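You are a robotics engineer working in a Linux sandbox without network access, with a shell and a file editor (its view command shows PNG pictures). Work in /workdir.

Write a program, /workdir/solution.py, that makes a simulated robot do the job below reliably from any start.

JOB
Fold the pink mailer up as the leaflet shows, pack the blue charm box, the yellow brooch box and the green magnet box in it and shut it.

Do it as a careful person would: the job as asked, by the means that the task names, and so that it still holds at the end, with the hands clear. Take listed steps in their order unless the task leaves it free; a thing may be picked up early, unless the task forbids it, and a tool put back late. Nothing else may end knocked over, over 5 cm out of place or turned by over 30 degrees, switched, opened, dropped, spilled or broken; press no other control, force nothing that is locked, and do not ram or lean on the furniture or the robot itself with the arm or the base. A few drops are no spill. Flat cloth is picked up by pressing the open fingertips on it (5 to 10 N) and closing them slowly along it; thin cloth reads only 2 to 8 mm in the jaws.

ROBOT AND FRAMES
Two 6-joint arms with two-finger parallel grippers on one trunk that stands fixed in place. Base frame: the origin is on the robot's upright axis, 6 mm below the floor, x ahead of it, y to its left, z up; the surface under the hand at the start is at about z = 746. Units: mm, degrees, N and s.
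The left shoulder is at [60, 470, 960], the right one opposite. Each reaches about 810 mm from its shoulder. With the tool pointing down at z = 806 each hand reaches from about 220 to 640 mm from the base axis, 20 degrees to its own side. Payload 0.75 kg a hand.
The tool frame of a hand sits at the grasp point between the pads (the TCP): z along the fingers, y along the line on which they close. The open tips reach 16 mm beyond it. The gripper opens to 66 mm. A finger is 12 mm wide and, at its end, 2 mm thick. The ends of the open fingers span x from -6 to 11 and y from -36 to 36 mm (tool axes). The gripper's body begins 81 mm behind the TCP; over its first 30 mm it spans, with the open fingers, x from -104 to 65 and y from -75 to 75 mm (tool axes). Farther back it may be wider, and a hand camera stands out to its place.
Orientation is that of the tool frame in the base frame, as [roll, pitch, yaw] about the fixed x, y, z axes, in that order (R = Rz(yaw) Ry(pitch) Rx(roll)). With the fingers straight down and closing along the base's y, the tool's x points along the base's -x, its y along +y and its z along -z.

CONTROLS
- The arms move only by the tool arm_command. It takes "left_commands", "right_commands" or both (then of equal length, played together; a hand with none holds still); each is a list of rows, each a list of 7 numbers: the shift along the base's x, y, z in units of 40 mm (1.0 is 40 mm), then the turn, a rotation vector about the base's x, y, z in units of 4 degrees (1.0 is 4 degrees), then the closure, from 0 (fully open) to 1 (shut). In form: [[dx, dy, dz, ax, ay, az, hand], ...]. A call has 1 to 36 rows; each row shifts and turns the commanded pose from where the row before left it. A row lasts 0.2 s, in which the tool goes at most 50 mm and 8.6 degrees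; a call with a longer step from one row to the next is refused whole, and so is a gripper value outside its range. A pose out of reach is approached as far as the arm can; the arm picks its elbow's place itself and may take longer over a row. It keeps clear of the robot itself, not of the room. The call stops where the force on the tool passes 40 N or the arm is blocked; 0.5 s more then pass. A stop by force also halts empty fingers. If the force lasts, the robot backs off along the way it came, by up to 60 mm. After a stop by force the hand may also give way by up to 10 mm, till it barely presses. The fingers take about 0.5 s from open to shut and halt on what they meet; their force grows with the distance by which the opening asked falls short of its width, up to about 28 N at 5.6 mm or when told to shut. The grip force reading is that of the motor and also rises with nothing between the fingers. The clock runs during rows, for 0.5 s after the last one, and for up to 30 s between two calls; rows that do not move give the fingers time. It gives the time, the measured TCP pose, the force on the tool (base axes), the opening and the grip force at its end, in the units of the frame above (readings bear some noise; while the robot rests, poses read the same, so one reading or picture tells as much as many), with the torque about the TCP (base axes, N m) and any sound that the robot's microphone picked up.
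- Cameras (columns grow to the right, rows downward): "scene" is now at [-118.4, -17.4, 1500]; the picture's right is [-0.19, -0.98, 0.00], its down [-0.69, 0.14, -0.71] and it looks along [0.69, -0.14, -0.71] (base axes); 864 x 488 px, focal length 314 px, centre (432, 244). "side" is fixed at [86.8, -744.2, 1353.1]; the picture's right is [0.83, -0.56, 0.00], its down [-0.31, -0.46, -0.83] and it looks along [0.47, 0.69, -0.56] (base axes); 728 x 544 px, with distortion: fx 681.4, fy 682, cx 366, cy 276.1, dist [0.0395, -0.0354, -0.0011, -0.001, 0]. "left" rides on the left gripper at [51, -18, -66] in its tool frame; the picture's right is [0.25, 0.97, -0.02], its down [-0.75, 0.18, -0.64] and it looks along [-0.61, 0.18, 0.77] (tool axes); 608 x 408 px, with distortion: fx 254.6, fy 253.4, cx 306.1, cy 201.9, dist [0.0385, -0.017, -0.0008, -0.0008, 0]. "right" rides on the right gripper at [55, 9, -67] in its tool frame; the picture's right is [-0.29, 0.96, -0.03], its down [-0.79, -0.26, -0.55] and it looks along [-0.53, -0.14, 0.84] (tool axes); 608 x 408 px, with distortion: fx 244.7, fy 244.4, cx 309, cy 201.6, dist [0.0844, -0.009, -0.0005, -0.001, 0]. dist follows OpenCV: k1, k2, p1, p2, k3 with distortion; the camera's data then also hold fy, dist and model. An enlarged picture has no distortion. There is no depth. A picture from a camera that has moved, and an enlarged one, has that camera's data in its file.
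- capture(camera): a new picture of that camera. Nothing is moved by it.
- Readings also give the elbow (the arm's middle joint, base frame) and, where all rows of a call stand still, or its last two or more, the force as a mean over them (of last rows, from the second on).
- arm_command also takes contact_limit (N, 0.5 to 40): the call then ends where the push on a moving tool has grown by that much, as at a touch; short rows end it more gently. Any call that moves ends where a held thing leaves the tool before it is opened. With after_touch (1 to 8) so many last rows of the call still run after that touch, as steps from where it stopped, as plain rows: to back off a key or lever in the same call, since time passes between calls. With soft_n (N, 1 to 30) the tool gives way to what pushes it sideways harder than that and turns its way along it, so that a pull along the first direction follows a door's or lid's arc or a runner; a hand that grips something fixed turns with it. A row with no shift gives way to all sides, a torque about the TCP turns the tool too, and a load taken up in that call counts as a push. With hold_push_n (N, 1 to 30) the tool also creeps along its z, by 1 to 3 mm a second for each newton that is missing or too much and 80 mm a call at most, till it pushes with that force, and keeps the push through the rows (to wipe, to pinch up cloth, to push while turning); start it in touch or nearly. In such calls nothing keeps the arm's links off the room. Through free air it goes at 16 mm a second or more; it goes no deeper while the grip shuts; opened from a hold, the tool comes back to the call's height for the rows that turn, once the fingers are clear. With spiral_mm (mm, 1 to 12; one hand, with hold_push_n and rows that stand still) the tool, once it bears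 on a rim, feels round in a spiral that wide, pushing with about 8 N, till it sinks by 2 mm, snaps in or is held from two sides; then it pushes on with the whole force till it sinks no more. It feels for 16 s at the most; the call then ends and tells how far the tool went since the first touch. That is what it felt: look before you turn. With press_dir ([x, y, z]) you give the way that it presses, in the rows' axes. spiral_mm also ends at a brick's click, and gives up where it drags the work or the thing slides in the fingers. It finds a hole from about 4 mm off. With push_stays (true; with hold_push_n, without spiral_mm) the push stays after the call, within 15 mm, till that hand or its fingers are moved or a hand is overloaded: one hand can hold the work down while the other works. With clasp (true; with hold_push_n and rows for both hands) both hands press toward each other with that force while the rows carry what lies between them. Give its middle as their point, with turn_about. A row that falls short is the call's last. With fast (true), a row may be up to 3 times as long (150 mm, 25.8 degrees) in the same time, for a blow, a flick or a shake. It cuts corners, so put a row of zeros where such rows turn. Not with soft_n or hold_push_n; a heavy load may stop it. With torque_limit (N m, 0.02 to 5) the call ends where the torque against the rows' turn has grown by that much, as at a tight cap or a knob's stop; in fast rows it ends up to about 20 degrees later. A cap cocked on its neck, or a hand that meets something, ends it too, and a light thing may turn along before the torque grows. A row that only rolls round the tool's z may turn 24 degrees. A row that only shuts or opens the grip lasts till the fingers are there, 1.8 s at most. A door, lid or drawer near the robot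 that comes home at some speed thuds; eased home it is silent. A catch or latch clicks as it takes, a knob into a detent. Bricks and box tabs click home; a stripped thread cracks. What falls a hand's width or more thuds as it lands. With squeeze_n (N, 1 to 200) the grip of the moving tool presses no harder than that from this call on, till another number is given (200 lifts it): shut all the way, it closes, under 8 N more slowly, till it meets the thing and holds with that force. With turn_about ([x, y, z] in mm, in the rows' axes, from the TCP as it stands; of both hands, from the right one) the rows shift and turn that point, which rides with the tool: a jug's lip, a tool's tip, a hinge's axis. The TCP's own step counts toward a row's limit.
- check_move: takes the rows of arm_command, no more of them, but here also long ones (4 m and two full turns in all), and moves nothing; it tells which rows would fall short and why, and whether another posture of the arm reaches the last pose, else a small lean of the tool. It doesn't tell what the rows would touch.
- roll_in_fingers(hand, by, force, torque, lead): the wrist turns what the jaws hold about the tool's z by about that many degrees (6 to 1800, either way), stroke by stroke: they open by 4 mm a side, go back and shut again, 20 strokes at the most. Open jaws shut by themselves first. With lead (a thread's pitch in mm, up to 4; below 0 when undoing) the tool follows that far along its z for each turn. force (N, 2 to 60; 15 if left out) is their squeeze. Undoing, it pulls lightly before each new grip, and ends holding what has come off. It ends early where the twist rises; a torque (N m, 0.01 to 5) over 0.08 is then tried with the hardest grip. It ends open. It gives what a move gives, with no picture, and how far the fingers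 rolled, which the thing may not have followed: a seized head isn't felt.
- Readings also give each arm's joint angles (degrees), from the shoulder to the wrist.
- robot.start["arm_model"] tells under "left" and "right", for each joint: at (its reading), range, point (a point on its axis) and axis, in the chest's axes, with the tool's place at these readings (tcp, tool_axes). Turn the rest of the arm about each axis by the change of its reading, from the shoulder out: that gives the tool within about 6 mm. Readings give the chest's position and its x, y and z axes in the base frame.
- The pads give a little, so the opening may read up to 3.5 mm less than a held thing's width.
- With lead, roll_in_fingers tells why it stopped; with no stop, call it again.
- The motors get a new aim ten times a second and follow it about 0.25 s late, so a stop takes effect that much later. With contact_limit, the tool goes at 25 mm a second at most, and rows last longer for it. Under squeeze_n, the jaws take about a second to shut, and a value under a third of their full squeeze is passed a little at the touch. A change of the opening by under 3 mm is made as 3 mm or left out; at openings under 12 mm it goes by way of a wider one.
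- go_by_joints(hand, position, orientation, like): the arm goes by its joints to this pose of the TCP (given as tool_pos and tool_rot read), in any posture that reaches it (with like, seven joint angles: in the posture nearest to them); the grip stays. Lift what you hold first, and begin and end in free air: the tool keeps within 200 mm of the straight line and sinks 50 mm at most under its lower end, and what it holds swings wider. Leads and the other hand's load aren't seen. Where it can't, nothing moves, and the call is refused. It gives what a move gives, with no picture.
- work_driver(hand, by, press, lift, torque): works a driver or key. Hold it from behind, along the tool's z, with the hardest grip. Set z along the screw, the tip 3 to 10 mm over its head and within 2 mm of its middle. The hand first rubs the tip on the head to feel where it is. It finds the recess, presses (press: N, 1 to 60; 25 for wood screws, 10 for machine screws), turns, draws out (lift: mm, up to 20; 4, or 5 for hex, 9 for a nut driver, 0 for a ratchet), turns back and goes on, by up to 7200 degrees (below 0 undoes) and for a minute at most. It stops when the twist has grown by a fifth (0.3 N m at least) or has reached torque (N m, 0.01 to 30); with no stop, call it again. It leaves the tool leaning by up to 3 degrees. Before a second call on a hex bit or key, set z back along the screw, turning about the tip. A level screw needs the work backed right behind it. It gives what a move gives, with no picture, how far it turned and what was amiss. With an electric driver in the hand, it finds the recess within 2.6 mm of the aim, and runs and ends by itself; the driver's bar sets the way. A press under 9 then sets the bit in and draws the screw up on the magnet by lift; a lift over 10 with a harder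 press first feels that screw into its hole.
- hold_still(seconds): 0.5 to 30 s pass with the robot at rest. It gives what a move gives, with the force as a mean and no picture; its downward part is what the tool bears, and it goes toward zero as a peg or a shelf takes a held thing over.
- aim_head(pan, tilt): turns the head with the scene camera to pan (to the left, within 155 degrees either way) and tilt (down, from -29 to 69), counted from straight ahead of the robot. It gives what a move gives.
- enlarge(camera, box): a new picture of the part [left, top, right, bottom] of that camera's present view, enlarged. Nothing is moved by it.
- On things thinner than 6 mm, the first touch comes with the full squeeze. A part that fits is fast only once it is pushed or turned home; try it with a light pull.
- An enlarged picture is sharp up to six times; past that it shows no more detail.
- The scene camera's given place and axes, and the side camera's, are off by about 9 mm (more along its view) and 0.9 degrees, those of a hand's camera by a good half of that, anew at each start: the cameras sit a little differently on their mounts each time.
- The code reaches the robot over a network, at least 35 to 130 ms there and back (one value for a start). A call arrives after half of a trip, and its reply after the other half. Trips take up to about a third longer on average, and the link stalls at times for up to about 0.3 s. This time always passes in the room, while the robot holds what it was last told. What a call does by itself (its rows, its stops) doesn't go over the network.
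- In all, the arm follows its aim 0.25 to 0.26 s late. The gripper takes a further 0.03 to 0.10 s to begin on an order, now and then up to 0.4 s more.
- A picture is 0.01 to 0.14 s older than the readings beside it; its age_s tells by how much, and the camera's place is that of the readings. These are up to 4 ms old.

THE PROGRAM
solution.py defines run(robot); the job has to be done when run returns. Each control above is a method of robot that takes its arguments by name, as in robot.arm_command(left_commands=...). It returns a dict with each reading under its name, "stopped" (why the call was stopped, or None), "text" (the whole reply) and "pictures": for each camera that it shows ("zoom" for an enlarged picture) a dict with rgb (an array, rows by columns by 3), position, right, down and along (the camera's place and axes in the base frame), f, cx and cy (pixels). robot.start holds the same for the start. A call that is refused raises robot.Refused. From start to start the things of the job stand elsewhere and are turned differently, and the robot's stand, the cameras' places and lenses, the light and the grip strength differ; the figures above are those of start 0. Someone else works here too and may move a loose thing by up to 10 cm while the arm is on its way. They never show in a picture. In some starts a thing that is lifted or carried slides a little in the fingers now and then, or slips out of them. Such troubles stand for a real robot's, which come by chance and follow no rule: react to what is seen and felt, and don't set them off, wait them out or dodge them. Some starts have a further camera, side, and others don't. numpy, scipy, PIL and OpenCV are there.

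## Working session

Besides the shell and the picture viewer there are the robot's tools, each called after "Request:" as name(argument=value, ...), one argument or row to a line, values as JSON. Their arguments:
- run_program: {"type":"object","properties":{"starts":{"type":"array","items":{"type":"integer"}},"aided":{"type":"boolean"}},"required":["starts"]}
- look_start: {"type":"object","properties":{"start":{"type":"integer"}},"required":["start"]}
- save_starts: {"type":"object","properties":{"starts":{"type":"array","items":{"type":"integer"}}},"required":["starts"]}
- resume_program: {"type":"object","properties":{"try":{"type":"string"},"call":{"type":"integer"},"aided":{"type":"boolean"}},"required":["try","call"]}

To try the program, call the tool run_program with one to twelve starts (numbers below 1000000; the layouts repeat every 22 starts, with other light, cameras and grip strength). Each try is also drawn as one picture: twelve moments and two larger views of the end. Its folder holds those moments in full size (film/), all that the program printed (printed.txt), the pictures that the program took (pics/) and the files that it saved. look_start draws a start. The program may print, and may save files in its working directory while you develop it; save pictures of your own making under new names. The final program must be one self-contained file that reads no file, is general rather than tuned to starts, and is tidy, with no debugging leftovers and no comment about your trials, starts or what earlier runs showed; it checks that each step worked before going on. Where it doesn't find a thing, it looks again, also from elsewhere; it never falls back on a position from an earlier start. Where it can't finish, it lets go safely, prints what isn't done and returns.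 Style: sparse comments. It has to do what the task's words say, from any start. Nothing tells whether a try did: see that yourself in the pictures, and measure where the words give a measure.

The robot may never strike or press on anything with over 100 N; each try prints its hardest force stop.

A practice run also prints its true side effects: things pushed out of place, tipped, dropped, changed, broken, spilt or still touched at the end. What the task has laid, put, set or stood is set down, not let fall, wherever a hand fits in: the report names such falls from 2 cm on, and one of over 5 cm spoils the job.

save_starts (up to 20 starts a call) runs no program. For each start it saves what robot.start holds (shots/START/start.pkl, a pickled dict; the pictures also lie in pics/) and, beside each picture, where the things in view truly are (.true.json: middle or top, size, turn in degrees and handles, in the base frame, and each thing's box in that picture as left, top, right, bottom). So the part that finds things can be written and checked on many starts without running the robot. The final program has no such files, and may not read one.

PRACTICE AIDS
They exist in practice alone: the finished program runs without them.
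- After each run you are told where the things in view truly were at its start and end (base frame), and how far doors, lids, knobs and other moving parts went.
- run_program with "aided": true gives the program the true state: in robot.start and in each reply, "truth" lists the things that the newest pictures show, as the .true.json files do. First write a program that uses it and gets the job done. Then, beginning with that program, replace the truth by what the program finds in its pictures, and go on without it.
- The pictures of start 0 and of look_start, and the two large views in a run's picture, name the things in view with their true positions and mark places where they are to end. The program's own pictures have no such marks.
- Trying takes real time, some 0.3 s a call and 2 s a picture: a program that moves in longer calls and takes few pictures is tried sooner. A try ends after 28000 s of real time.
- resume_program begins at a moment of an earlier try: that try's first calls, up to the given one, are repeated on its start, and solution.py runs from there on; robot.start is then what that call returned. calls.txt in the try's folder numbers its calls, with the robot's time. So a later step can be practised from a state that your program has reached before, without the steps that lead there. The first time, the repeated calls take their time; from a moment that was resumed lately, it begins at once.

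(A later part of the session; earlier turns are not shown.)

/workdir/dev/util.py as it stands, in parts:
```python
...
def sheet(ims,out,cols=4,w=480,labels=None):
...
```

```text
truly, parts that move: pink mailer front wall turns from 90 (shut) to 0 (open) degrees: 0 at the start, 0 to 150.1 on the way, 89.4 at the end; pink mailer left lid wing turns from 90 (shut) to 0 (open) degrees: 0 at the start, 0 to 146.1 on the way, 89.1 at the end; pink mailer left front ear turns from 90 (shut) to 0 (open) degrees: -0 at the start, -34.8 to 149.2 on the way, 89.5 at the end; pink mailer left outer wall turns from 90 (shut) to 0 (open) degrees: -0 at the start, -10.8 to 90.4 on the way, 89.6 at the end; pink mailer left back ear turns from 90 (shut) to 0 (open) degrees: 0 at the start, -66.8 to 152.6 on the way, 89.5 at the end; pink mailer right front ear turns from 90 (shut) to 0 (open) degrees: -0 at the start, -34.8 to 150.3 on the way, 89.5 at the end; pink mailer back wall turns from 90 (shut) to 0 (open) degrees: -0 at the start, -0.2 to 91.7 on the way, 91 at the end; pink mailer right outer wall turns from 90 (shut) to 0 (open) degrees: -0 at the start, -0 to 90.4 on the way, 89.6 at the end
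Setback: the right arm was stopped in row 6 (right hand): the force on the tool passed its limit at 40 N (the readings are from after the stop); the commanded pose is now the measured one
The mailer is folded, packed and shut.

start 139: the program ran to its end; ended at 1484 s after 581 calls; force stops 1, the hardest at 40 N; side effects: none; picture: runs/117_start139/film.png
truly, at the start (base frame, mm): pink mailer middle [392.0, -240.0, 751.0], turned -118.0 degrees; blue charm box middle [404.0, 68.0, 763.0], turned 159.0 degrees; pink mailer inside top [396.0, -242.0, 753.0], turned -118.0 degrees; yellow brooch box middle [400.0, 159.0, 763.0], turned 41.0 degrees; green magnet box middle [397.0, 242.0, 763.0], turned 118.0 degrees; pink mailer front wall middle [315.0, -199.0, 751.0], turned to 0.0 degrees (shut 90.0, open 0.0); pink mailer left front ear middle [370.0, -98.0, 751.0], turned to -0.0 degrees (shut 90.0, open 0.0); white order tray middle [400.0, 159.0, 756.0], turned -178.0 degrees; pink mailer left outer wall middle [451.0, -130.0, 751.0], turned to -0.0 degrees (shut 90.0, open 0.0); pink mailer left wall top middle [468.0, -99.0, 751.0], turned to 0.0 degrees (shut 90.0, open 0.0); pink mailer right front ear middle [262.0, -301.0, 751.0], turned to -0.0 degrees (shut 90.0, open 0.0); pink mailer left inner wall middle [484.0, -69.0, 751.0], turned to 0.0 degrees (shut 90.0, open 0.0); pink mailer back wall middle [470.0, -282.0, 751.0], turned to -0.0 degrees (shut 90.0, open 0.0); pink mailer right outer wall middle [333.0, -350.0, 751.0], turned to -0.0 degrees (shut 90.0, open 0.0); pink mailer left back ear middle [523.0, -180.0, 751.0], turned to 0.0 degrees (shut 90.0, open 0.0); pink mailer right wall top middle [317.0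, -381.0, 751.0], turned to 0.0 degrees (shut 90.0, open 0.0)
truly, at the end (base frame, mm): pink mailer middle [393.0, -151.0, 751.0], turned 91.0 degrees; blue charm box middle [389.0, -204.0, 762.0], turned -179.0 degrees; pink mailer inside top [389.0, -151.0, 753.0], turned 91.0 degrees; yellow brooch box middle [386.0, -98.0, 762.0], turned 2.0 degrees; green magnet box middle [388.0, -152.0, 762.0], turned -179.0 degrees; pink mailer left wall top middle [395.0, -241.0, 815.0], turned to 80.2 degrees (shut 90.0, open 0.0); teal t-shirt middle [504.0, -657.0, 772.0], its own corners (two of the hem, then the upper outer ends) [[451.0, -672.0, 753.0], [509.0, -652.0, 751.0], [527.0, -723.0, 751.0], [477.0, -537.0, 751.0]], the middle of its top edge [554.0, -629.0, 752.0], 22% lying open; pink mailer left back ear middle [364.0, -242.0, 781.0], turned to 89.5 degrees (shut 90.0, open 0.0); pink mailer left outer wall middle [395.0, -244.0, 783.0], turned to 89.6 degrees (shut 90.0, open 0.0); pink mailer left lid wing middle [393.0, -233.0, 789.0], turned to 89.1 degrees (shut 90.0, open 0.0); pink mailer left inner wall middle [394.0, -237.0, 784.0], turned to 99.0 degrees (shut 90.0, open 0.0); pink mailer left front ear middle [426.0, -240.0, 782.0], turned to 89.5 degrees (shut 90.0, open 0.0); pink doll bodice middle [600.0, 329.0, 776.0], turned -98.0 degrees; pink mailer lid middle [392.0, -151.0, 812.0], turned to 91.4 degrees (shut 90.0, open 0.0); pink mailer back wall middle [337.0, -152.0, 783.0], turned to 90.9 degrees (shut 90.0, open 0.0); apple doll arm middle [576.0, 256.0, 772.0], turned -98.0 degrees
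truly, parts that move: pink mailer front wall turns from 90 (shut) to 0 (open) degrees: 0 at the start, 0 to 149.5 on the way, 89.4 at the end; pink mailer left front ear turns from 90 (shut) to 0 (open) degrees: -0 at the start, -32.2 to 149.2 on the way, 89.5 at the end; pink mailer left outer wall turns from 90 (shut) to 0 (open) degrees: -0 at the start, -12.8 to 90.3 on the way, 89.6 at the end; pink mailer left wall top turns from 90 (shut) to 0 (open) degrees: 0 at the start, -0.4 to 98.1 on the way, 80.2 at the end; pink mailer right front ear turns from 90 (shut) to 0 (open) degrees: -0 at the start, -32.2 to 151.7 on the way, 89.5 at the end; pink mailer left inner wall turns from 90 (shut) to 0 (open) degrees: 0 at the start, 0 to 111.6 on the way, 99 at the end; pink mailer back wall turns from 90 (shut) to 0 (open) degrees: -0 at the start, -0.2 to 91.6 on the way, 90.9 at the end; pink mailer right outer wall turns from 90 (shut) to 0 (open) degrees: -0 at the start, -0.1 to 90.4 on the way, 89.6 at the end
Setback: the right arm was stopped in row 6 (right hand): the force on the tool passed its limit at 40 N (the readings are from after the stop); the commanded pose is now the measured one
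The mailer is folded, packed and shut.
```

```bash
cd /workdir; ls runs/117_start131; head -3 runs/117_start131/calls.txt | cut -c1-200; grep -n -i "stop" runs/117_start1*/calls.txt | cut -c1-200 | head; ls runs/117_start131/pics | tail -30 | tr '\n' ' '
```

```text
calls.txt
film
film.png
pics
printed.txt
solution.py
1 3.6 s arm_command
2 6.2 s arm_command
3 7.5 s aim_head
224_zoom.json 224_zoom.png 228_zoom.json 228_zoom.png 229_zoom.json 229_zoom.png 233_zoom.json 233_zoom.png 234_zoom.json 234_zoom.png 237_zoom.json 237_zoom.png 241_zoom.json 241_zoom.png 242_zoom.json 242_zoom.png 246_zoom.json 246_zoom.png 247_zoom.json 247_zoom.png 250_zoom.json 250_zoom.png 254_zoom.json 254_zoom.png 255_zoom.json 255_zoom.png 259_zoom.json 259_zoom.png 260_zoom.json 260_zoom.png 
```

```bash
cd /workdir && cat src/a_arm.py
```

```text
"""Folds a roll-end mailer, packs three small boxes in it and shuts it.

Lengths are in mm and angles in degrees. The world frame is the base frame with z = 0 on the table.
"""
import re
from collections import Counter, namedtuple
from contextlib import suppress
from copy import copy

import cv2
import numpy as np
from scipy.optimize import least_squares
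from scipy.sparse.csgraph import dijkstra
from scipy.spatial import cKDTree
from scipy.spatial.transform import Rotation

TABLE = np.array([0.0, 0.0, 742.0])  # first guess only; the cameras measure the true height
X, Y, Z = np.eye(3)


class Trouble(Exception):
    """A step did not work."""


class OutOfReach(Trouble):
    """A path leaves the arm's range."""


class Moved(Trouble):
    """A thing is no longer where it was seen."""


def vec(*values):
    return np.array(values, float)


def unit(v):
    return v / (np.linalg.norm(v, axis=-1, keepdims=True) + 1e-12)


def cs(angle):
    return np.cos(np.radians(angle)), np.sin(np.radians(angle))


def bearing(y, x):
    return np.degrees(np.arctan2(y, x))


def wrap(angle, period=360):
    return (angle + period / 2) % period - period / 2


def about(axis, angle):
    """The rotation about a unit axis, for one angle or an array of them."""
    c, s = cs(np.asarray(angle, float)[..., None, None])
    K = np.array([[0, -axis[2], axis[1]], [axis[2], 0, -axis[0]], [-axis[1], axis[0], 0]])
    return np.eye(3) + s * K + (1 - c) * (K @ K)


def ry(angle):
    return about(Y, angle)


def rz(angle):
    return about(Z, angle)


def turn(rotvec):
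    return cv2.Rodrigues(np.radians(np.asarray(rotvec, float)))[0]


def rotvec(R):
    return Rotation.from_matrix(R).as_rotvec(degrees=True)


def apply(frame, points):
    return np.asarray(points, float) @ frame[1].T + frame[0]


def compose(a, b):
    return apply(a, b[0]), a[1] @ b[1]


def invert(frame):
    return -frame[0] @ frame[1], frame[1].T


# ---------------------------------------------------------------- arms

UPPER_ARM, CRANK, FOREARM, HAND = 305.94, 11.31, 300.0, 199.7
TIP = vec(2.85, 0, 16)  # midway between the fingers' ends, from the TCP
OPEN = 66.0
DOWN = ry(180)
STIFFNESS = vec(130, 190, 260, 45, 55, 30)  # N m / rad
JOINT_LOW = vec(-170, -100, 35, -171, -102, -171)
JOINT_HIGH = vec(170, 67, 160, 171, 123, 171)
Way = namedtuple("Way", "p R gap push", defaults=(None, np.zeros(3)))


def chain(q, side):
    """The TCP's pose, and each joint's axis and place."""
    q = np.moveaxis(q, -1, 0)
    waist = rz(side * q[0])
    shoulder = vec(60, -470 * side, 960) + 0 * waist[..., 0]
    elbow = shoulder + (waist @ ry(q[1] + CRANK))[..., 2] * UPPER_ARM
    fore = waist @ ry(q[1] + q[2]) @ rz(side * q[3])
    wrist = elbow + fore[..., 2] * FOREARM
    R = fore @ ry(q[4]) @ rz(side * q[5])
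    axes = [side * waist[..., 2], waist[..., 1], waist[..., 1], side * fore[..., 2], fore[..., 1], side * R[..., 2]]
    places = [shoulder, shoulder, elbow, wrist, wrist, wrist]
    return wrist + R[..., 2] * HAND, R, np.stack(axes, -2), np.stack(places, -2)


def solve_joints(p, R, side, near=None):
    x, y, z = np.moveaxis(p - R[..., 2] * HAND - vec(60, -470 * side, 960), -1, 0)
    d = np.sqrt(x * x + y * y + z * z)
    heading, slope = bearing(y, x), bearing(np.hypot(x, y), z)
    a, b = (np.degrees(np.arccos(np.clip((m * m + d * d - n * n) / (2 * m * d), -1, 1)))
            for m, n in ((UPPER_ARM, FOREARM), (FOREARM, UPPER_ARM)))
    W = np.moveaxis(ry(-slope - b) @ rz(-heading) @ R, (-2, -1), (0, 1))
    q = np.stack([side * heading, slope - a - CRANK, a + b + CRANK, side * bearing(W[1, 2], W[0, 2]),
                  bearing(np.hypot(W[0, 2], W[1, 2]), W[2, 2]), side * bearing(W[2, 1], -W[2, 0])], -1)
    if near is None:
        return q
    options = [near + wrap(o - near) for o in (q, q * [1, 1, 1, 1, -1, 1] + [0, 0, 0, 180, 0, 180])]
    return min(options, key=lambda o: np.abs(o - near).sum())


def joint_margin(q):
    return np.minimum(q - JOINT_LOW, JOINT_HIGH - q).min(-1)


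class Servo:
    """Learns how far the soft joints trail their command, and leads them by that much."""

    def __init__(self, side):
        self.side = side
        # the command's offset (6), the joints' dead bands (6), their sag (5), the band's growth with load
        self.state = np.r_[np.zeros(6), 0.16, 0.65, 0.45, 0.12, 0.2, 0.2, -0.2, -0.12, 0, 0, 0, 0.06]
        self.cov = np.diag(np.r_[4, 4, 6, 1, 1, 1, 0.07, 0.25, 0.15, 0.1, 0.1, 0.1,
                                 0.08, 0.08, 0.5, 0.5, 1, 0.02] ** 2)

    def terms(self, q, sense):
        """Maps the state to the lead of the TCP's position and orientation."""
        p, R, axes, places = chain(q, self.side)
        J = np.r_[np.radians(np.cross(axes, p - places)).T, axes.T]
        load = np.zeros(6)
        for mass, centre, n in ((0.8, 0.35 * places[1] + 0.65 * places[2], 2), (0.7, places[2:4].mean(0), 3),
                                (0.75, places[3] + R @ [-20, 0, 100], 6)):
            load[:n] -= 0.00981 * mass * np.cross(axes, centre - places)[:n, 2]
        offset = np.eye(6)
        offset[3:, 3:] = R
        return np.c_[offset, J * sense, (J * load)[:, 1:], J[:, 1] * sense[1] * abs(load[1])]

    def command(self, q, sense):
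        p, R = chain(q, self.side)[:2]
        lead = self.terms(q, sense) @ self.state
        return p + lead[:3], turn(lead[3:]) @ R

    def give(self, q, push):
        """How far the joints yield when the fingers' ends push with this force."""
        p, R, axes, places = chain(q, self.side)
        return np.degrees(np.cross(axes, (p + R @ TIP)[..., None, :] - places) @ push / 1000 / STIFFNESS)

    def drift(self, mm):
        self.cov[:6, :6] += np.diag([mm ** 2] * 3 + [(mm / 7) ** 2] * 3)

    def learn(self, q, sense, reached):
        p, R = chain(q, self.side)[:2]
        H = self.terms(q, sense)
        miss = np.r_[p - reached[0], rotvec(R @ reached[1].T)]
        self.drift(max(0, np.linalg.norm(miss[:3]) - 9, 7 * np.linalg.norm(miss[3:]) - 20))
        gain = self.cov @ H.T @ np.linalg.inv(H @ self.cov @ H.T + np.diag([0.7, 0.7, 1.0] + [0.06] * 3))
        self.state += gain @ miss
        self.cov -= gain @ H @ self.cov


class Arm:
    """One arm. Its poses are those of the point between the fingers' ends, in the world frame."""

    def __init__(self, robot, name):
        self.robot, self.name = robot, name
        self.side = 1 if name == "right" else -1
        self.base = (-TABLE, np.eye(3))
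        self.zeros = np.zeros(6)
        self.mount = self.wide = self.partner = None
        self.servo = Servo(self.side)
        self.note(robot.start)
        self.goal, self.sense = self.joints.copy(), np.zeros(6)
        self.sent = self.servo.command(self.goal, self.sense)
        self.gap, self.squeeze, self.push = OPEN, 200, np.zeros(3)
        self.clicks, self.wary, self.loaded = 0, 0, None

    def note(self, reply):
        self.reply = reply
        self.reading = (vec(*reply[self.name + "_tool_pos"]),
                        Rotation.from_euler("xyz", reply[self.name + "_tool_rot"], degrees=True).as_matrix())
        self.joints = solve_joints(*self.reading, self.side, np.delete(reply[self.name + "_joint angles"], 2))
        self.width = reply[self.name + "_grip_width"]

    def forward(self, q):
        p, R = chain(q + self.zeros, self.side)[:2]
        return compose(self.base, (p + R @ TIP, R))

    def inverse(self, p, R, near=None):
        p, R = compose(invert(self.base), (p - R @ TIP, R))
        return solve_joints(p, R, self.side, near) - self.zeros

    @property
    def pose(self):
        return self.forward(self.joints)

    @property
    def aim(self):
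        return self.forward(self.goal)

    @property
    def shoulder(self):
        return apply(self.base, vec(60, -470 * self.side, 960))

    def trace(self, path, q):
        """Joint angles, opening and push in small steps along a list of Way."""
        extra = np.r_[self.gap, self.push]
        steps = [np.r_[q, extra]]
        p0, R0 = self.forward(q)
        for p, R, gap, push in path:
            swing, new = rotvec(R @ R0.T), np.r_[extra[0] if gap is None else gap, push]
            n = int(max(np.linalg.norm(p - p0) / 8, np.linalg.norm(swing) / 3)) + 1
            for t in np.arange(1, n + 1) / n:
                q = self.inverse(p0 + (p - p0) * t, turn(swing * t) @ R0, q)
                steps.append(np.r_[q, extra + (new - extra) * t])
            p0, R0, extra = p, R, new
        return np.array(steps)

    def move(self, path, speed=60, free=False):
        """Follows a path; free says that it ends in the air."""
        steps = self.trace(path, self.goal)
        if joint_margin(steps[1:, :6]).min() < -1.5:
            raise OutOfReach(f"the {self.name} arm cannot follow its path")
        self.play(steps, speed, free)

    def play(self, steps, speed, free):
        points, R = map(np.array, zip(*map(self.forward, steps[:, :6])))
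        change = np.abs(np.diff(steps, axis=0))
        spans = np.max([np.linalg.norm(np.diff(points, axis=0), axis=1) / speed,
                        np.linalg.norm(rotvec(R[1:] @ np.swapaxes(R[:-1], 1, 2)), axis=1) / 39,
                        change[:, :6].max(axis=1) / min(34.0, 10 + speed / 3),
                        change[:, 6] / 60, change[:, 7:].max(axis=1) / 15], axis=0) + 1e-6
        clock = np.r_[0, np.cumsum(spans)]
        n = int(clock[-1] / 0.2) + 3
        pace = np.minimum(1, np.minimum(np.arange(1, n + 1) / 2, (np.arange(n, 0, -1) - 0.6) / 3))
        commands, last = [], self.goal + self.servo.give(self.goal, self.push)
        for t in np.cumsum(pace) / pace.sum() * clock[-1]:
            step = vec(*(np.interp(t, clock, column) for column in steps.T))
            self.goal, self.push = step[:6], step[7:]
            gap = 0 if step[6] < 4 else OPEN if step[6] > OPEN - 3.2 else step[6]
            if abs(gap - self.gap) > 3.1:
                self.gap = gap
            q = self.goal + self.servo.give(self.goal, self.push)
            self.sense, last = np.clip(self.sense + (q - last) / 0.06, -1, 1), q
            commands.append((*self.servo.command(q, self.sense), self.gap))
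        self.send(commands + commands[-1:])
        self.goal = solve_joints(*chain(self.goal, self.side)[:2], self.side, self.joints)
        if free:
            self.servo.learn(self.goal, self.sense, self.reading)

    def row_to(self, p, R, gap):
        shift, swing = p - self.sent[0], rotvec(R @ self.sent[1].T)
        share = 1 / max(1, np.linalg.norm(shift) / 48, np.linalg.norm(swing) / 8.4)
        self.sent = (self.sent[0] + shift * share, turn(swing * share) @ self.sent[1])
        return np.r_[shift * share / 40, swing * share / 4, np.clip(1 - gap / OPEN, 0, 1)].tolist()

    def send(self, commands):
        while commands:
            count = -(-len(commands) // (len(commands) // 36 + 1))
            rows = [self.row_to(*command) for command in commands[:count]]
            self.note(self.robot.arm_command(**{self.name + "_commands": rows}, squeeze_n=self.squeeze))
            self.clicks += self.reply["text"].count("click")
            self.servo.drift(20 if "out of reach" in self.reply["text"] else 0.5)
            why = self.reply["stopped"]
            if "robot's body" in self.reply["text"]:
                why, self.wary = "held back by the robot's body", self.wary + 8
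            if why:
                count = int((re.findall(r"row (\d+)", why) or [count])[0])
                log('   stop', self.reply['left_force'], self.reply['right_force'])
                self.partner.follow_stop(self.reply)
                self.sent = self.servo.command(self.joints, np.zeros(6))
                self.servo.drift(8)
                if "left the tool" not in why or commands[count - 1][2] == 0:
                    self.goal, self.gap = self.joints.copy(), commands[count - 1][2]
                    self.sense, self.push = np.zeros(6), np.zeros(3)
                    raise Trouble(f"the {self.name} arm was {why}")
            commands = commands[count:]

    def follow_stop(self, reply):
        """A stop of the other arm may have taken away this one's push, too; if so, builds it up again."""
        self.note(reply)
        self.servo.drift(6)
        if self.push.any() and reply[self.name + "_force"][2] < -0.5 * self.push[2]:
            way = Way(*self.aim, push=self.push)
            self.sent, self.push = self.servo.command(self.joints, np.zeros(6)), np.zeros(3)
            self.move([way])

    def grip(self, gap):
        self.gap = gap
        self.send([(*self.sent, gap)] * 2)

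    def shift(self, by, speed=60, free=True):
        p, R = self.aim
        return self.move([Way(p + by, R)], speed, free)

    def swing(self, p, R, q=None):
        """Opens the hand and goes through free air by the joints, raised where that way would sag."""
        q = self.inverse(p, R) if q is None else q
        if joint_margin(q) < -1.5:
            raise OutOfReach(f"the {self.name} arm cannot reach its aim")
        start = self.aim[0]
        steps = np.linspace(np.r_[self.goal, self.gap, self.push], np.r_[q, OPEN, 0, 0, 0], 30)
        for step, on_line in zip(steps[1:], np.linspace(start, p, 30)[1:]):
            for _ in range(4):
                tcp, _, axes, places = chain(step[:6], self.side)
                J = np.radians(np.cross(axes[:3], tcp - places[:3])).T
                step[:3] += np.linalg.solve(J.T @ J + 0.3 * np.eye(3), J.T @ (on_line - self.forward(step[:6])[0]))
                step[:3] = np.clip(step[:3], JOINT_LOW[:3] - 1.5, JOINT_HIGH[:3] + 1.5)
        self.play(steps, 180, True)

    def park(self):
        self.swing(vec(330, -500 * self.side, 300), DOWN)
```

```bash
cd /workdir && ls runs/117_start134/pics/*.png | sed 's/.*\///' | sort -n | tail -24 | tr '\n' ' '; cat dev/util.py | head -30; grep -n "def find_box" -B60 -A45 src/*.py | cut -d- -f3- | cut -c1-130 | head -150
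```

```text
1067_left.png 1070_right.png 1074_zoom.png 1075_zoom.png 1076_zoom.png 1077_zoom.png 1078_right.png 1079_zoom.png 1080_zoom.png 1081_zoom.png 1082_zoom.png 1086_left.png 1089_right.png 1093_zoom.png 1094_zoom.png 1095_zoom.png 1096_zoom.png 1097_right.png 1098_zoom.png 1099_zoom.png 1100_zoom.png 1101_zoom.png 1104_left.png 1107_right.png import json,glob,numpy as np,cv2,pickle,os
from PIL import Image
from scipy.spatial.transform import Rotation as Rot
np.set_printoptions(precision=2,suppress=True,linewidth=170)
def load(p):
    p=p.replace('.png','')
    d=json.load(open(p+'.json'))
    for k in ('position','right','down','along','dist'):
        if k in d: d[k]=np.array(d[k],float)
    d['rgb']=np.array(Image.open(p+'.png').convert('RGB'))
    return d
def last(k=1):
    return sorted(glob.glob('/workdir/runs/*'),key=lambda p:int(os.path.basename(p).split('_')[0]))[-k]
def sheet(ims,out,cols=4,w=480,labels=None):
    ims=[np.array(Image.open(i).convert('RGB')) if isinstance(i,str) else i for i in ims]
    h=max(int(i.shape[0]*w/i.shape[1]) for i in ims)
    rows=(len(ims)+cols-1)//cols
    W=np.zeros((rows*h,cols*w,3),np.uint8)
    for k,i in enumerate(ims):
        j=cv2.resize(i,(w,int(i.shape[0]*w/i.shape[1])),interpolation=cv2.INTER_AREA)
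        if labels: cv2.putText(j,str(labels[k]),(4,16),0,0.5,(255,255,0),1,cv2.LINE_AA)
        W[(k//cols)*h:(k//cols)*h+j.shape[0],(k%cols)*w:(k%cols+1)*w]=j
    Image.fromarray(W).save(out)

def label_rim(offset):
    """Points along the four sides of a box's label, this far outside it, and the sides' normals."""
    normals = np.array([X, -X, Y, -Y])[:, None]
    along = np.cross(normals, Z) * np.linspace(-0.38, 0.38, 12)[:, None]
    return (normals / 2 + along) * LABEL + normals * offset, normals + 0 * along


def spot_labels(view, hue):
    """Rough places of the most likely white labels with a border of this hue."""
    step, corner, shape, reach = 1.5, vec(130, -550), (360, 680), 27
    colour = chroma(view.plan(corner, shape, step, LABEL_HEIGHT)) @ np.float32(rz(hue)[:2, :2])
    colour -= blur(colour, 40) / 2
    strength = cv2.dilate(colour[..., 0] - 0.7 * np.abs(colour[..., 1]), np.ones((3, 3)))
    best, yaws = np.zeros((2, *shape))
    for yaw in range(0, 180, 6):
        kernels = np.zeros((4, 2 * reach + 1, 2 * reach + 1), np.float32)
        for offset in (-4.5, 2.3):
            i, j, _ = np.int32(np.round(label_rim(offset)[0] @ rz(yaw).T / step + reach)).T
            kernels[np.arange(4), i, j] = np.sign(offset) / len(i)
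        score = np.min([cv2.filter2D(strength, -1, blur(kernel, 0.7)) for kernel in kernels], axis=0)
        yaws[score > best], best = yaw, np.maximum(best, score)
    peaks = np.argwhere((best == cv2.dilate(best, np.ones((15, 15)))) & (best > 0.02))
    return [(vec(*corner + step * cell, 0), rz(yaws[tuple(cell)]))
            for cell in sorted(peaks, key=lambda cell: -best[tuple(cell)])[:6]]


def match_label(view, hue, place, least=0.7):
    """The box of this hue whose label lies near that place, if at least that share of its rim is seen."""
    rgb = blur(view.rgb, 0.7)
    colour = chroma(rgb) @ np.float32(rz(hue)[:2, :2])
    points, normals = (a.reshape(-1, 3) for a in label_rim(0))

    def pixels(x, offset=0):
        rim = (points * (1 + x[3]) + offset * normals) @ rz(x[2]).T
        return view.project(apply(place, rim + (x[0], x[1], LABEL_HEIGHT)))

    x = np.zeros(4)
    for span in (7, 4, 2):
        inward = pixels(x, -1) - pixels(x)
        scale = min(6, np.linalg.norm(inward, axis=1).mean())
        found, size = find_steps(colour[..., 0], pixels(x), unit(inward), np.ceil(span * scale) + 1)
        shown = view.inside(found) & view.inside(pixels(x))
        fit = least_squares(lambda x: ((pixels(x) - found) * unit(inward)).sum(1) * shown / scale, x,
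                            loss="cauchy", f_scale=span / 4, max_nfev=20)
        x = fit.x
    if shown.mean() < least:
        return None
    border, label = pixels(x, 2.2)[None], pixels(x, -3)[None]
    tinge, stray, *shade = np.concatenate([(sample(image, border) - sample(image, label))[0].T
                                           for image in (colour, np.log(rgb + 12))])
    fitting = shown & (np.abs(fit.fun) < 1) & (size > 0.03) & (tinge > 1.5 * np.abs(stray))
    LAST[:] = [*apply(place, x[:3] * [1, 1, 0])[:2], fitting.mean(), x[3], shown.mean(), 0, np.median(tinge[shown]), np.median(np.
    if fitting.mean() < least or abs(x[3]) > 0.2:
        return None
    if np.median(tinge[fitting]) < 0.08 or np.median(np.max(shade, axis=0)[fitting]) > 0.05:
        return None
    return Item(compose(place, (x[:3] * [1, 1, 0], rz(x[2]))), BOX * (1 + x[3]))


src/g_pack.py:80:def find_box(view, hue):
    return next(filter(None, (match_label(view, hue, place) for place in spot_labels(view, hue))), None)


def feel(arm, way):
    """How far the surface under the fingertips lies above this pose."""
    arm.move([way._replace(p=way.p + 14 * Z)], 50, True)
    felt = 0
    for _ in range(3):
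        arm.move([way._replace(p=way.p + felt * Z, push=-4 * Z)], 20)
        felt, before = arm.pose[0][2] - way.p[2], felt
        if felt > before - 1:
            break
    return felt


class Packer(Folder):
    def slot(self, v):
        return compose(self.mailer.place, (vec(ROW, v, 0), np.eye(3)))

    def carry(self, arm, name, goal, shove=0):
        """Takes a box by its long sides and sets it down at the goal. One finger then shoves it on sideways."""
        item, (R, cost) = self.items[name], leaning(Y, -Z, np.arange(-42, 43, 7))
        tilt, flip, i = np.array(np.meshgrid([0, -8, 8], [0, 180], range(len(R)))).reshape(3, -1)
        (_, width, height), out = item.size, goal[1] @ Y * np.sign(shove)
        corner, depth = 5.2 * np.abs(R[i, 2, :1]) * Z, (GRIP_DEPTH + np.abs(tilt)[:, None] / 3) * Z
        top = Key(item.place[0] + (BOARD + height) * Z + corner, item.place[1] @ about(X, tilt) @ R[i], 0, self.mailer,
                  cost=5 * cost[i] + 3 * np.abs(tilt))
        take = shifted(top, -depth, gap=width + 12)
        put = Key(goal[0] + (height + 2) * Z + corner - depth, goal[1] @ rz(flip) @ R[i], width + 6, self.mailer)
        over, above, leaving = backed(take, 50), shifted(put, 95 * Z), [put]
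        for angle, distance in ((16, 0), (25, abs(shove) + 3)) if shove else ():
            T = about(np.cross(out, Z), angle)
            leaving.append(put._replace(p=put.p + distance * out + (T @ out - out) * put.gap / 2, R=T @ put.R))
        leaving.append(shifted(leaving[-1], 85 * Z - 15 * out))
        pick = yield from self.choose(arm, [over, take, shifted(take, 40 * Z), above] + leaving, leaps=(2,))

        def bear(key, speed, free=True):
            arm.move([pick(key._replace(gap=arm.gap))], speed, free)
            if abs(arm.width - width) > 8:
                raise Trouble(f"the {name} is not between the fingers")

        self.travel(arm, pick(over))
        if not (seen := match_label(hand_view(arm), HUES[name], item.place, 0.5)):
            raise Moved(f"the {name} has moved")
        log('   seen', seen.place[0] - item.place[0], seen.size, item.size)

        for y in (-420, 130):
            self.scan(y)

    def calibrate(self, arm):
        blank = self.mailer
        calibrate_arm(arm, blank.place, survey(arm, blank.place))
        if arm is self.left:
            arm.park()
        self.observe()
        if np.abs(self.mailer.corners() - blank.corners()).max() > 10:
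            raise Moved("the mailer has moved")

    def observe(self):
        """Looks at the mailer with the head and the right hand, and updates its place and shape."""
        packing = self.stage in (PACKING, ARRANGING) or bool(self.items) and not self.packed
        self.stand_back(packing)
        fixed = {}
        for s in self.locked:
            fixed |= dict(zip(side_panels(s), (90, 80, 100)))
            fixed |= {name: 90 for end in ENDS.values() for name in (f"{end} wall", f"{SIDES[s]} {end} ear")}
        before, result = self.before.moved(self.mailer.place).bent(fixed), self.result
        balls = self.arms_in_view()
        for margin in (35, 150):
            points = widened(np.r_[before.corners(), before.bent(result).corners()], margin)
            views = self.head.zoom(points), hand_zoom(self.right, points)
            sights = [Sight(view, self.tint, balls) for view in views]
            self.debug = (sights, before, result, fixed, balls)
            shape = fit_shape(sights, before, result, fixed)
            if sights[0].agreement(shape) > 0.7 and views[0].inside(views[0].project(shape.corners())).mean() > 0.9:
                self.mailer, self.before, self.result = shape, shape, {}
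                self.locked |= {s for s in SIDES if self.stays_rolled(s)}
                if packing:
                    self.find_boxes()
                return
        raise Trouble("the mailer cannot be made out")

    def stays_rolled(self, s):
        """Whether a side that was rolled in before stands shut, even though its tabs were not heard."""
        outer, top, inner = side_panels(s)
        m = self.mailer
        return self.tries[f"roll the {inner} in"] and m[outer] > 85 and m[top] + m[inner] > 165

    def scan(self, y):
```

```bash
cd /workdir && cat > dev/t.py <<'E'
from util import *
d='/workdir/runs/117_start134/pics/'
sheet([d+n+'.png' for n in '1096_zoom 1097_right 1100_zoom 1104_left 1107_right 1095_zoom'.split()],'/workdir/v.png',3,520)
E
./r.sh; cat r.sh
```

```text
#!/bin/bash
cd /workdir; python3 ${1:-dev/t.py} "${@:2}" 2>&1 | grep -v '^  File\|~~\|\^^'
```

View /workdir/v.png

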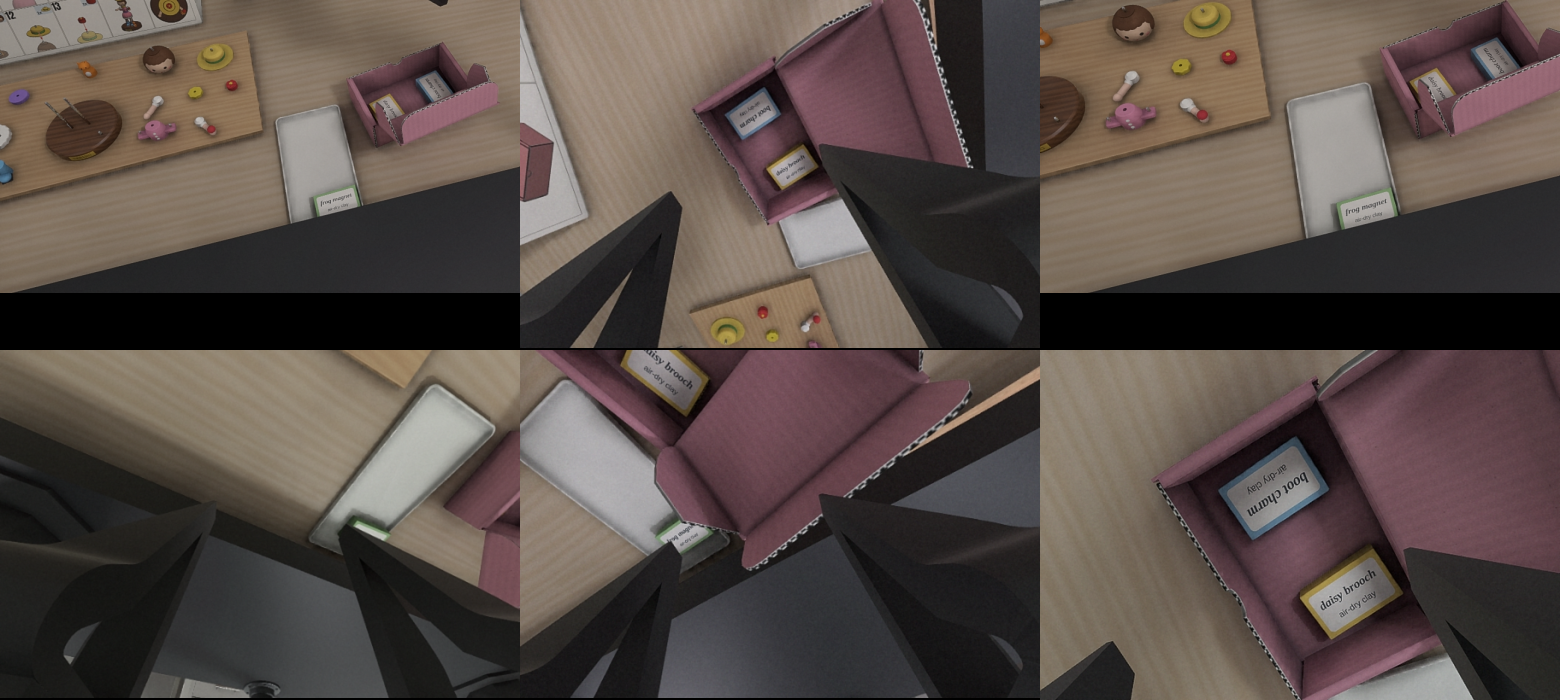

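```bash
cd /workdir && cat src/f_fold.py | sed -n 1,260p
```

```text
# ---------------------------------------------------------------- handling card

def tilt_of(R):
    return np.degrees(np.arccos(np.clip(-R[..., 2, 2], -1, 1)))


def shifted(key, by, **changes):
    return key._replace(p=key.p + by, push=np.zeros(3), **changes)


def backed(key, distance, **changes):
    return shifted(key, -distance * key.R[..., 2], **changes)


def leaning(closing, pointing, leans):
    """Hand orientations that close along one axis, each both ways round, and what their lean costs."""
    R = about(closing, leans) @ np.column_stack([np.cross(closing, pointing), closing, pointing])
    return np.concatenate([R, R @ rz(180)]), np.tile(leans, 2) ** 2 / 300


def pokes(tilts):
    """Hand orientations for pushing along x with the shut fingers."""
    return np.concatenate([about(X, lean) @ ry(-tilt) @ rz(np.arange(0, 360, 30)) @ DOWN
                           for lean in range(-30, 31, 15) for tilt in tilts])


def between(rows, step=12):
    """Fills in rows of numbers so that none changes by more than a step."""
    rows = np.array(rows, float).reshape(len(rows), -1)
    parts = [np.linspace(a, b, int(np.abs(b - a).max() / step) + 2)[1:] for a, b in zip(rows, rows[1:])]
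    return np.concatenate([rows[:1]] + parts)


def sprung(rest, bent):
    """The angle to which a crease springs back."""
    return 0.6 * bent if bent > rest else min(rest, bent + max(12, 0.4 * (rest - bent)))


def side_panels(s):
    return [f"{SIDES[s]} {part}" for part in ("outer wall", "wall top", "inner wall")]


class Folder(Bench):
    def shapes(self, names, rows):
        return [self.mailer.bent(dict(zip(names, row))) for row in between(rows)]

    def hold(self, s):
        """The left hand pins side s to the table: by its flat strip, else by its wall.

        The fingers lie across that wall until the lid needs the room.
        """
        m, arm = self.mailer, self.left
        if s in self.locked:
            u, height, gap, inward = -22, 66.5, 50, 0.15
            spots, over, tilt, force = ([(91, 0)], 0, 36, 17) if self.items else ([(89, 0)], 18, 62, 20)
        else:
            u, height, gap, inward, over, tilt, force = 0, BOARD, OPEN, 0, 0, 45, 22
            spots = [(v, t) for v in (183, 193, 203, 211) for t in range(-36, 37, 6)]
        R = np.concatenate([fan(rz(t) @ m.place[1] @ X) for _, t in spots])
        v, t = np.repeat(spots, len(R) // len(spots), axis=0).T
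        cost = (v - v[0]) / 4 + np.abs(t) / 10 + 1e3 * (v + 33 * cs(np.abs(t))[1] > 219)
        p = apply(m.place, np.c_[0 * v + u, s * v, 0 * v + height])
        key = Key(p + over * R[..., 2] + (5.2 + over / 4) * np.sign(R[:, 2, :1]) * R[..., 0], R, gap, m,
                  -force * m.place[1] @ (Z + s * inward * Y), cost + np.abs(tilt_of(R) - tilt) * (0.2 + 4 * inward))
        keys = [shifted(key, 45 * Z), shifted(key, 10 * Z), shifted(key, 0 * Z), key]
        ways = list(map((yield from self.choose(arm, keys)), keys))
        self.approach(arm, ways[0])
        arm.move(ways[1:2], 50, True)
        arm.move([ways[2], ways[3]._replace(push=key.push / 2)], 25)
        felt = np.linalg.norm(arm.reply["left_force"])
        arm.move([ways[3]._replace(push=key.push * np.clip(14.5 / felt, 0.5, 1))], 25)
        self.held = s
        log('   hold', felt, np.int_(arm.reply['left_force']), arm.pose[0] - ways[3].p)

    def approach(self, arm, way):
        self.travel(arm, way)

    def rest(self, arm):
        """Takes a hand out of the way and out of the view."""
        p = vec(330, -480 * arm.side, 250)
        if np.linalg.norm(arm.aim[0] - p) > 70:
            roll = np.clip(arm.goal[5], -120, 120) - arm.inverse(p, DOWN)[5]
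            self.travel(arm, Way(p, DOWN @ rz(arm.side * roll)))

    def stand_back(self, above):
        """Turns the right hand's camera on the mailer, from the side or from above."""
        arm, middle = self.right, self.mailer.place[0] + 50 * Z
        sight = unit(vec(0, 0.2, -1) if above else vec(-0.1, 0.66, -0.75))
        pitch = 10 if len(self.locked) == 2 and not above else 24
        R = ry(-bearing(sight[0], -sight[2])) @ rz(90) @ ry(pitch - bearing(sight[1], -sight[2])) @ DOWN
        p = middle - (220 if above else 300) * sight
        if np.linalg.norm(arm.aim[0] - p) > 30 or np.linalg.norm(rotvec(R @ arm.aim[1].T)) > 5 or arm.gap < OPEN:
            self.travel(arm, Way(p, R, OPEN))

    def let_go(self):
        if self.held:
            self.held = None
            self.left.shift(50 * Z)
            self.rest(self.left)

    def blocked(self, shape, shifts=np.zeros((1, 3))):
        """How badly the mailer would run into other things when shifted by each of these."""
        low = shape.cloud()[::5]
        room = self.clutter.room(low[low[:, 2] < 30] + shifts[:, None])
        return 20 * (np.clip(1 - room / 12, 0, None) ** 2).sum(-1)

    def track(self, goal, swing):
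        """The mailer's shapes on its way over the table, round the other things; and how badly it rubs on them."""
        p, Q = self.mailer.place
        detours = np.mgrid[-120:121:10, -160:161:10, 0:1].reshape(3, -1).T
        strides, home = ((detours - detours[:, None]) ** 2).sum(-1) / 200, len(detours) // 2
        count = 3 + int(max(abs(swing) / 9, np.linalg.norm(goal - p) / 25))
        shapes = [self.mailer.moved((p + (goal - p) * t, rz(swing * t) @ Q)) for t in np.linspace(0, 1, count)]
        totals = [1e9 * strides[home]]
        for shape in shapes[1:-1]:
            totals.append((totals[-1] + strides).min(1) + 2 * self.blocked(shape, detours) + strides[home] / 8)
        path, i = shapes[-1:], home
        for shape, total in zip(shapes[-2::-1], totals[::-1]):
            i = (total + strides[i]).argmin()
            path.insert(0, shape.shifted(*detours[i]))
        rubs = [self.blocked(shape)[0] for shape in path]
        return path, max(rubs) - max(rubs[0], rubs[-1])

    def drag(self, goal, swing):
        """Slides the flat blank with both fingertips pressed on one of its small panels."""
        arm, (R, cost) = self.right, leaning(X, -Z, np.arange(-40, 41, 5))
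        spots = [(0, -126, 0), (0, -192, 2), (178, -106, 8), (0, 126, 4), (178, 106, 12)]
        u, v, extra = np.repeat(spots, len(R), axis=0).T
        R, cost = np.tile(R, (len(spots), 1, 1)), np.tile(cost, len(spots)) * 4 + extra
        tips = np.c_[u, v, BOARD + 5.2 * np.abs(R[:, 2, 0])]
        shapes, rub = self.track(goal, swing)
        leads = rz(np.linspace(0, np.clip(swing / 2, -20, 20), len(shapes)))  # the card turns less than the hand
        keys = [Key(apply(m.place, tips), lead @ m.place[1] @ R, OPEN, m, -14 * Z, cost + min(200, 2 * rub))
                for m, lead in zip(shapes, leads)]
        keys = [shifted(keys[0], z * Z) for z in (45, 10, 0)] + keys + [shifted(keys[-1], z * Z) for z in (0, 45)]
        ways = list(map((yield from self.choose(arm, keys)), keys))
        self.approach(arm, ways[0])
        arm.move(ways[1:2], 50, True)
        arm.move([ways[2], ways[2]._replace(push=-7 * Z)], 25)
        higher = np.clip(arm.pose[0] - ways[2].p, -3, 3) * Z
        pulls = 4.5 * unit(np.gradient([way.p for way in ways[3:-2]], axis=0))
        arm.move([Way(way.p + higher, way.R, OPEN, way.push + pull) for way, pull in zip(ways[3:], pulls)], 35)
        log('   drag', np.degrees(arm.pose[1][2, 1]), arm.reply['right_force'], arm.pose[0] - ways[-3].p, apply(invert(self.mailer.place), ways[2].p))
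        self.mailer = keys[-1].mailer
        arm.move([Way(*arm.pose), Way(arm.pose[0] + 45 * Z, arm.pose[1])], 50, True)

    def slide(self, goal, swing):
        """Takes the mailer by its front wall and slides it over the table."""
        R, cost = leaning(X, -Z, np.arange(-45, 46, 5))
        spots = np.repeat([(-56.5, v, 44) for v in (-45, 45)], len(R), axis=0)
        shapes, rub = self.track(goal, swing)
        R, cost = np.r_[R, R], np.r_[cost, cost] + min(200, 2 * rub)
        keys = [Key(apply(m.place, spots), m.place[1] @ R, BOARD, m, cost=cost) for m in shapes]
        yield from self.stroke([backed(keys[0], d, gap=34) for d in (60, 40, 0)], keys, keys[-1:], 0.5, True)

    def shoves(self, place):
        """The ways to bring the mailer to that place."""
        swing = rotvec(place[1] @ self.mailer.place[1].T)[2]
        shove = self.slide if self.mailer["front wall"] > 75 else self.drag
        return [shove(place[0], angle) for angle in (swing, swing - 360 * np.sign(swing)) if abs(angle) < 240]

    def prise(self, name, edge, angle, attempt, force=13, spans=(OPEN,), skew=0):
        """Pinches the flat card between an edge and a fingertip pressed on it, and rocks a panel up by that edge.

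        A first, narrower pinch only feels for the edge, so that the second one can reach well over a slit.
        A skewed finger cannot sink into that slit; it leans so that its lowest corner meets the edge.
        Each attempt has its own height of the finger over the table, and its own squeeze.
        """
        m, arm, panel = self.mailer, self.right, PANELS[name]
        out, axis = (m.place[1] @ rz(skew) @ v for v in (panel.out, panel.axis))
        height, squeeze = ((0.4, 15), (0.1, 15), (0.3, 11), (0.6, 19))[attempt % 4]
        leans = np.arange(-30, 31, 3)
        R, cost = leaning(out, -Z, leans - skew / 4)
        cost = 20 * cost + np.tile(np.where(leans * skew > 0, 12, 2) * np.abs(leans), 2)
        edge = m.at(name, *edge, 0) * [1, 1, 0]
        cost += 3 * max(0, 12 - self.clutter.room(edge + 12 * out)) ** 2  # the finger needs bare table

        def key(finger, x, z, tilt, down=0, gap=OPEN):
            T = about(axis, tilt)
            p = edge + out * x + z * Z - finger * T @ out * (gap + 1) / 2
            return Key(p, T @ R, gap, m.bent({name: max(tilt, m[name])}), -down * Z, cost)

        def tip(finger):
            p, Q = arm.pose
            p = p + finger * Q[:, 1] * np.sign(Q[:, 1] @ out) * (arm.width + 1) / 2 - edge
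            return p @ out, p[2]

        def go(speed, *keys, free=False):
            arm.move(map(pick, keys), speed, free)
            if VERB > 2 and speed <= 5: log('     ', vec(*tip(1)), vec(*tip(-1)), arm.width, arm.reply['right_finger_force'], arm.reply['right_force'], 'wall', self.robot.T.get(name, {}).get('now'))

        pick = yield from self.choose(arm, [key(1, 4, 45, -7), key(1, 4, 0, -7), backed(key(-1, -63, 5, angle), 25)]
                                      + [key(-1, -63, 3, tilt, force) for tilt in np.linspace(angle, 0, 4)])
        self.approach(arm, pick(key(1, 4, 45, -7, 0, spans[0])))
        beside, slack, table = 3.5, 12, None
        for span in spans:
            go(40, key(1, beside, 20, -7, 0, span), free=True)
            for beside in beside + vec(0, 1.5, 4, 7):
                go(25, key(1, beside, 13, -7, 0, span), key(1, beside, 9, -7, 0, span), free=True)
                if table is None:
                    go(20, key(1, beside, 3, -7, 0, span), key(1, beside, 3, -7, 8, span))
                    table = tip(1)[1]
                else:
                    go(20, key(1, beside, table + 1, -7, 0, span))
                go(20, key(1, beside, table, -7, 8, span))
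                landed, table = tip(1)
                go(20, key(1, beside, table, -3, 8, span), key(-1, beside - span - 1, table + BOARD, 2, 11, span))
                x, card = tip(-1)
                if card > table + 1.3:
                    break
                table = None
            else:
                raise Trouble(f"the edge of the {name} cannot be felt")
            level = np.degrees((table + height + 0.1 - card) / span)
            for _ in range(4):
                go(20, *(key(-1, x, card, level, (12 if span < OPEN else force) - less, span) for less in (5, 0)))
                if abs(low := table + height - tip(1)[1]) < 0.5:
                    break
                level += np.degrees(low / span)
            arm.squeeze = 10
            arm.grip(span - slack)
            log('      gripped', table, landed, vec(*tip(1)), x, vec(*tip(-1)), arm.reply['right_finger_force'], arm.reply['right_force'])
            if span < OPEN:
                beside, slack = beside + tip(1)[0] + 1.5 - landed, 10
                arm.squeeze = 1  # opening the jaws under this push would jolt the arm
                arm.shift(12 * Z)
                arm.squeeze = 200
        push = -force * (Z + out / 3)
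        for tilt in np.linspace(1, angle, 8):
            gap = OPEN - (10 if tilt < 20 else 13.5)
            go(5, key(-1, x, card, level + tilt, 0, arm.width)._replace(gap=gap, push=push))
            push *= min(1, 33 / np.linalg.norm(arm.reply["right_force"]))
            arm.squeeze = squeeze
        log('      rocked', arm.width, arm.reply['right_finger_force'], np.int_(arm.reply['right_force']), self.robot.T.get(name, {}).get('now'))
        arm.squeeze = 200
        loose = key(-1, x, card, level + angle)
        go(40, loose, backed(loose, 25))

    def stroke(self, coming, there, back, dwell, grip=False, slow=0):
        """Comes up to the card, leads it there (the last keys slowly), lets the crease set and leads it back."""
        arm = self.right
        leaving = [backed(back[-1], distance, gap=26 if grip else back[-1].gap) for distance in (0, 45)]
        pick = yield from self.choose(arm, coming + there + back + leaving)
        self.approach(arm, pick(coming[0]))
        arm.move([pick(coming[1])], 50, True)
        arm.move(map(pick, coming[2:]), 35)
        if grip:
            arm.grip(0)
        self.peek("met")
        arm.move(map(pick, there[:len(there) - slow]), 60)
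        if slow:
            arm.move(map(pick, there[-slow:]), 2.5)
        self.robot.hold_still(seconds=dwell)
        self.peek("set")
        arm.move(map(pick, back), 60)
        self.mailer = back[-1].mailer
        arm.move(map(pick, leaving), 60)

    def bend(self, name, spot, pointing, leans, names, there, back, dwell=8, scoop=0, slip=None, lift=0):
        """Takes a panel by its faces and leads it there and back.
```

```bash
cd /workdir && awk '$1>150 && $1<200 {printf "%s:%s:%s ", $1,$2,substr($4,1,4)}' runs/117_start131/calls.txt; ls runs/117_start131/pics/*.png | sed 's/.*\///;s/_.*//' | sort -n | tail -36 | tr '\n' ' '; ls runs/117_start131/film
```

```text
151:366.8:enla 152:369.0:arm_ 153:371.4:arm_ 154:373.2:arm_ 155:373.2:enla 156:373.3:enla 157:376.5:hold 158:379.1:arm_ 159:383.7:arm_ 160:383.8:enla 161:383.9:enla 162:394.9:arm_ 163:395.0:enla 164:397.1:arm_ 165:399.5:arm_ 166:401.3:arm_ 167:401.4:enla 168:401.5:enla 169:404.3:hold 170:406.7:arm_ 171:411.3:arm_ 172:411.4:enla 173:411.5:enla 174:422.7:arm_ 175:422.8:enla 176:424.9:arm_ 177:427.3:arm_ 178:429.1:arm_ 179:429.2:enla 180:429.3:enla 181:432.5:hold 182:434.9:arm_ 183:439.5:arm_ 184:439.7:enla 185:439.8:enla 186:450.9:arm_ 187:451.0:enla 188:453.1:arm_ 189:455.5:arm_ 190:457.1:arm_ 191:457.2:enla 192:457.3:enla 193:460.2:hold 194:462.6:arm_ 195:467.2:arm_ 196:467.3:enla 197:467.4:enla 198:478.6:arm_ 199:478.6:enla 152 153 176 177 181 182 185 189 190 194 195 198 202 203 207 208 211 215 216 220 221 224 228 229 233 234 237 241 242 246 247 250 254 255 259 260 00_0s.png
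01_20s.png
02_46s.png
03_81s.png
04_112s.png
05_142s.png
06_168s.png
07_213s.png
08_267s.png
09_338s.png
10_423s.png
11_530s.png
```

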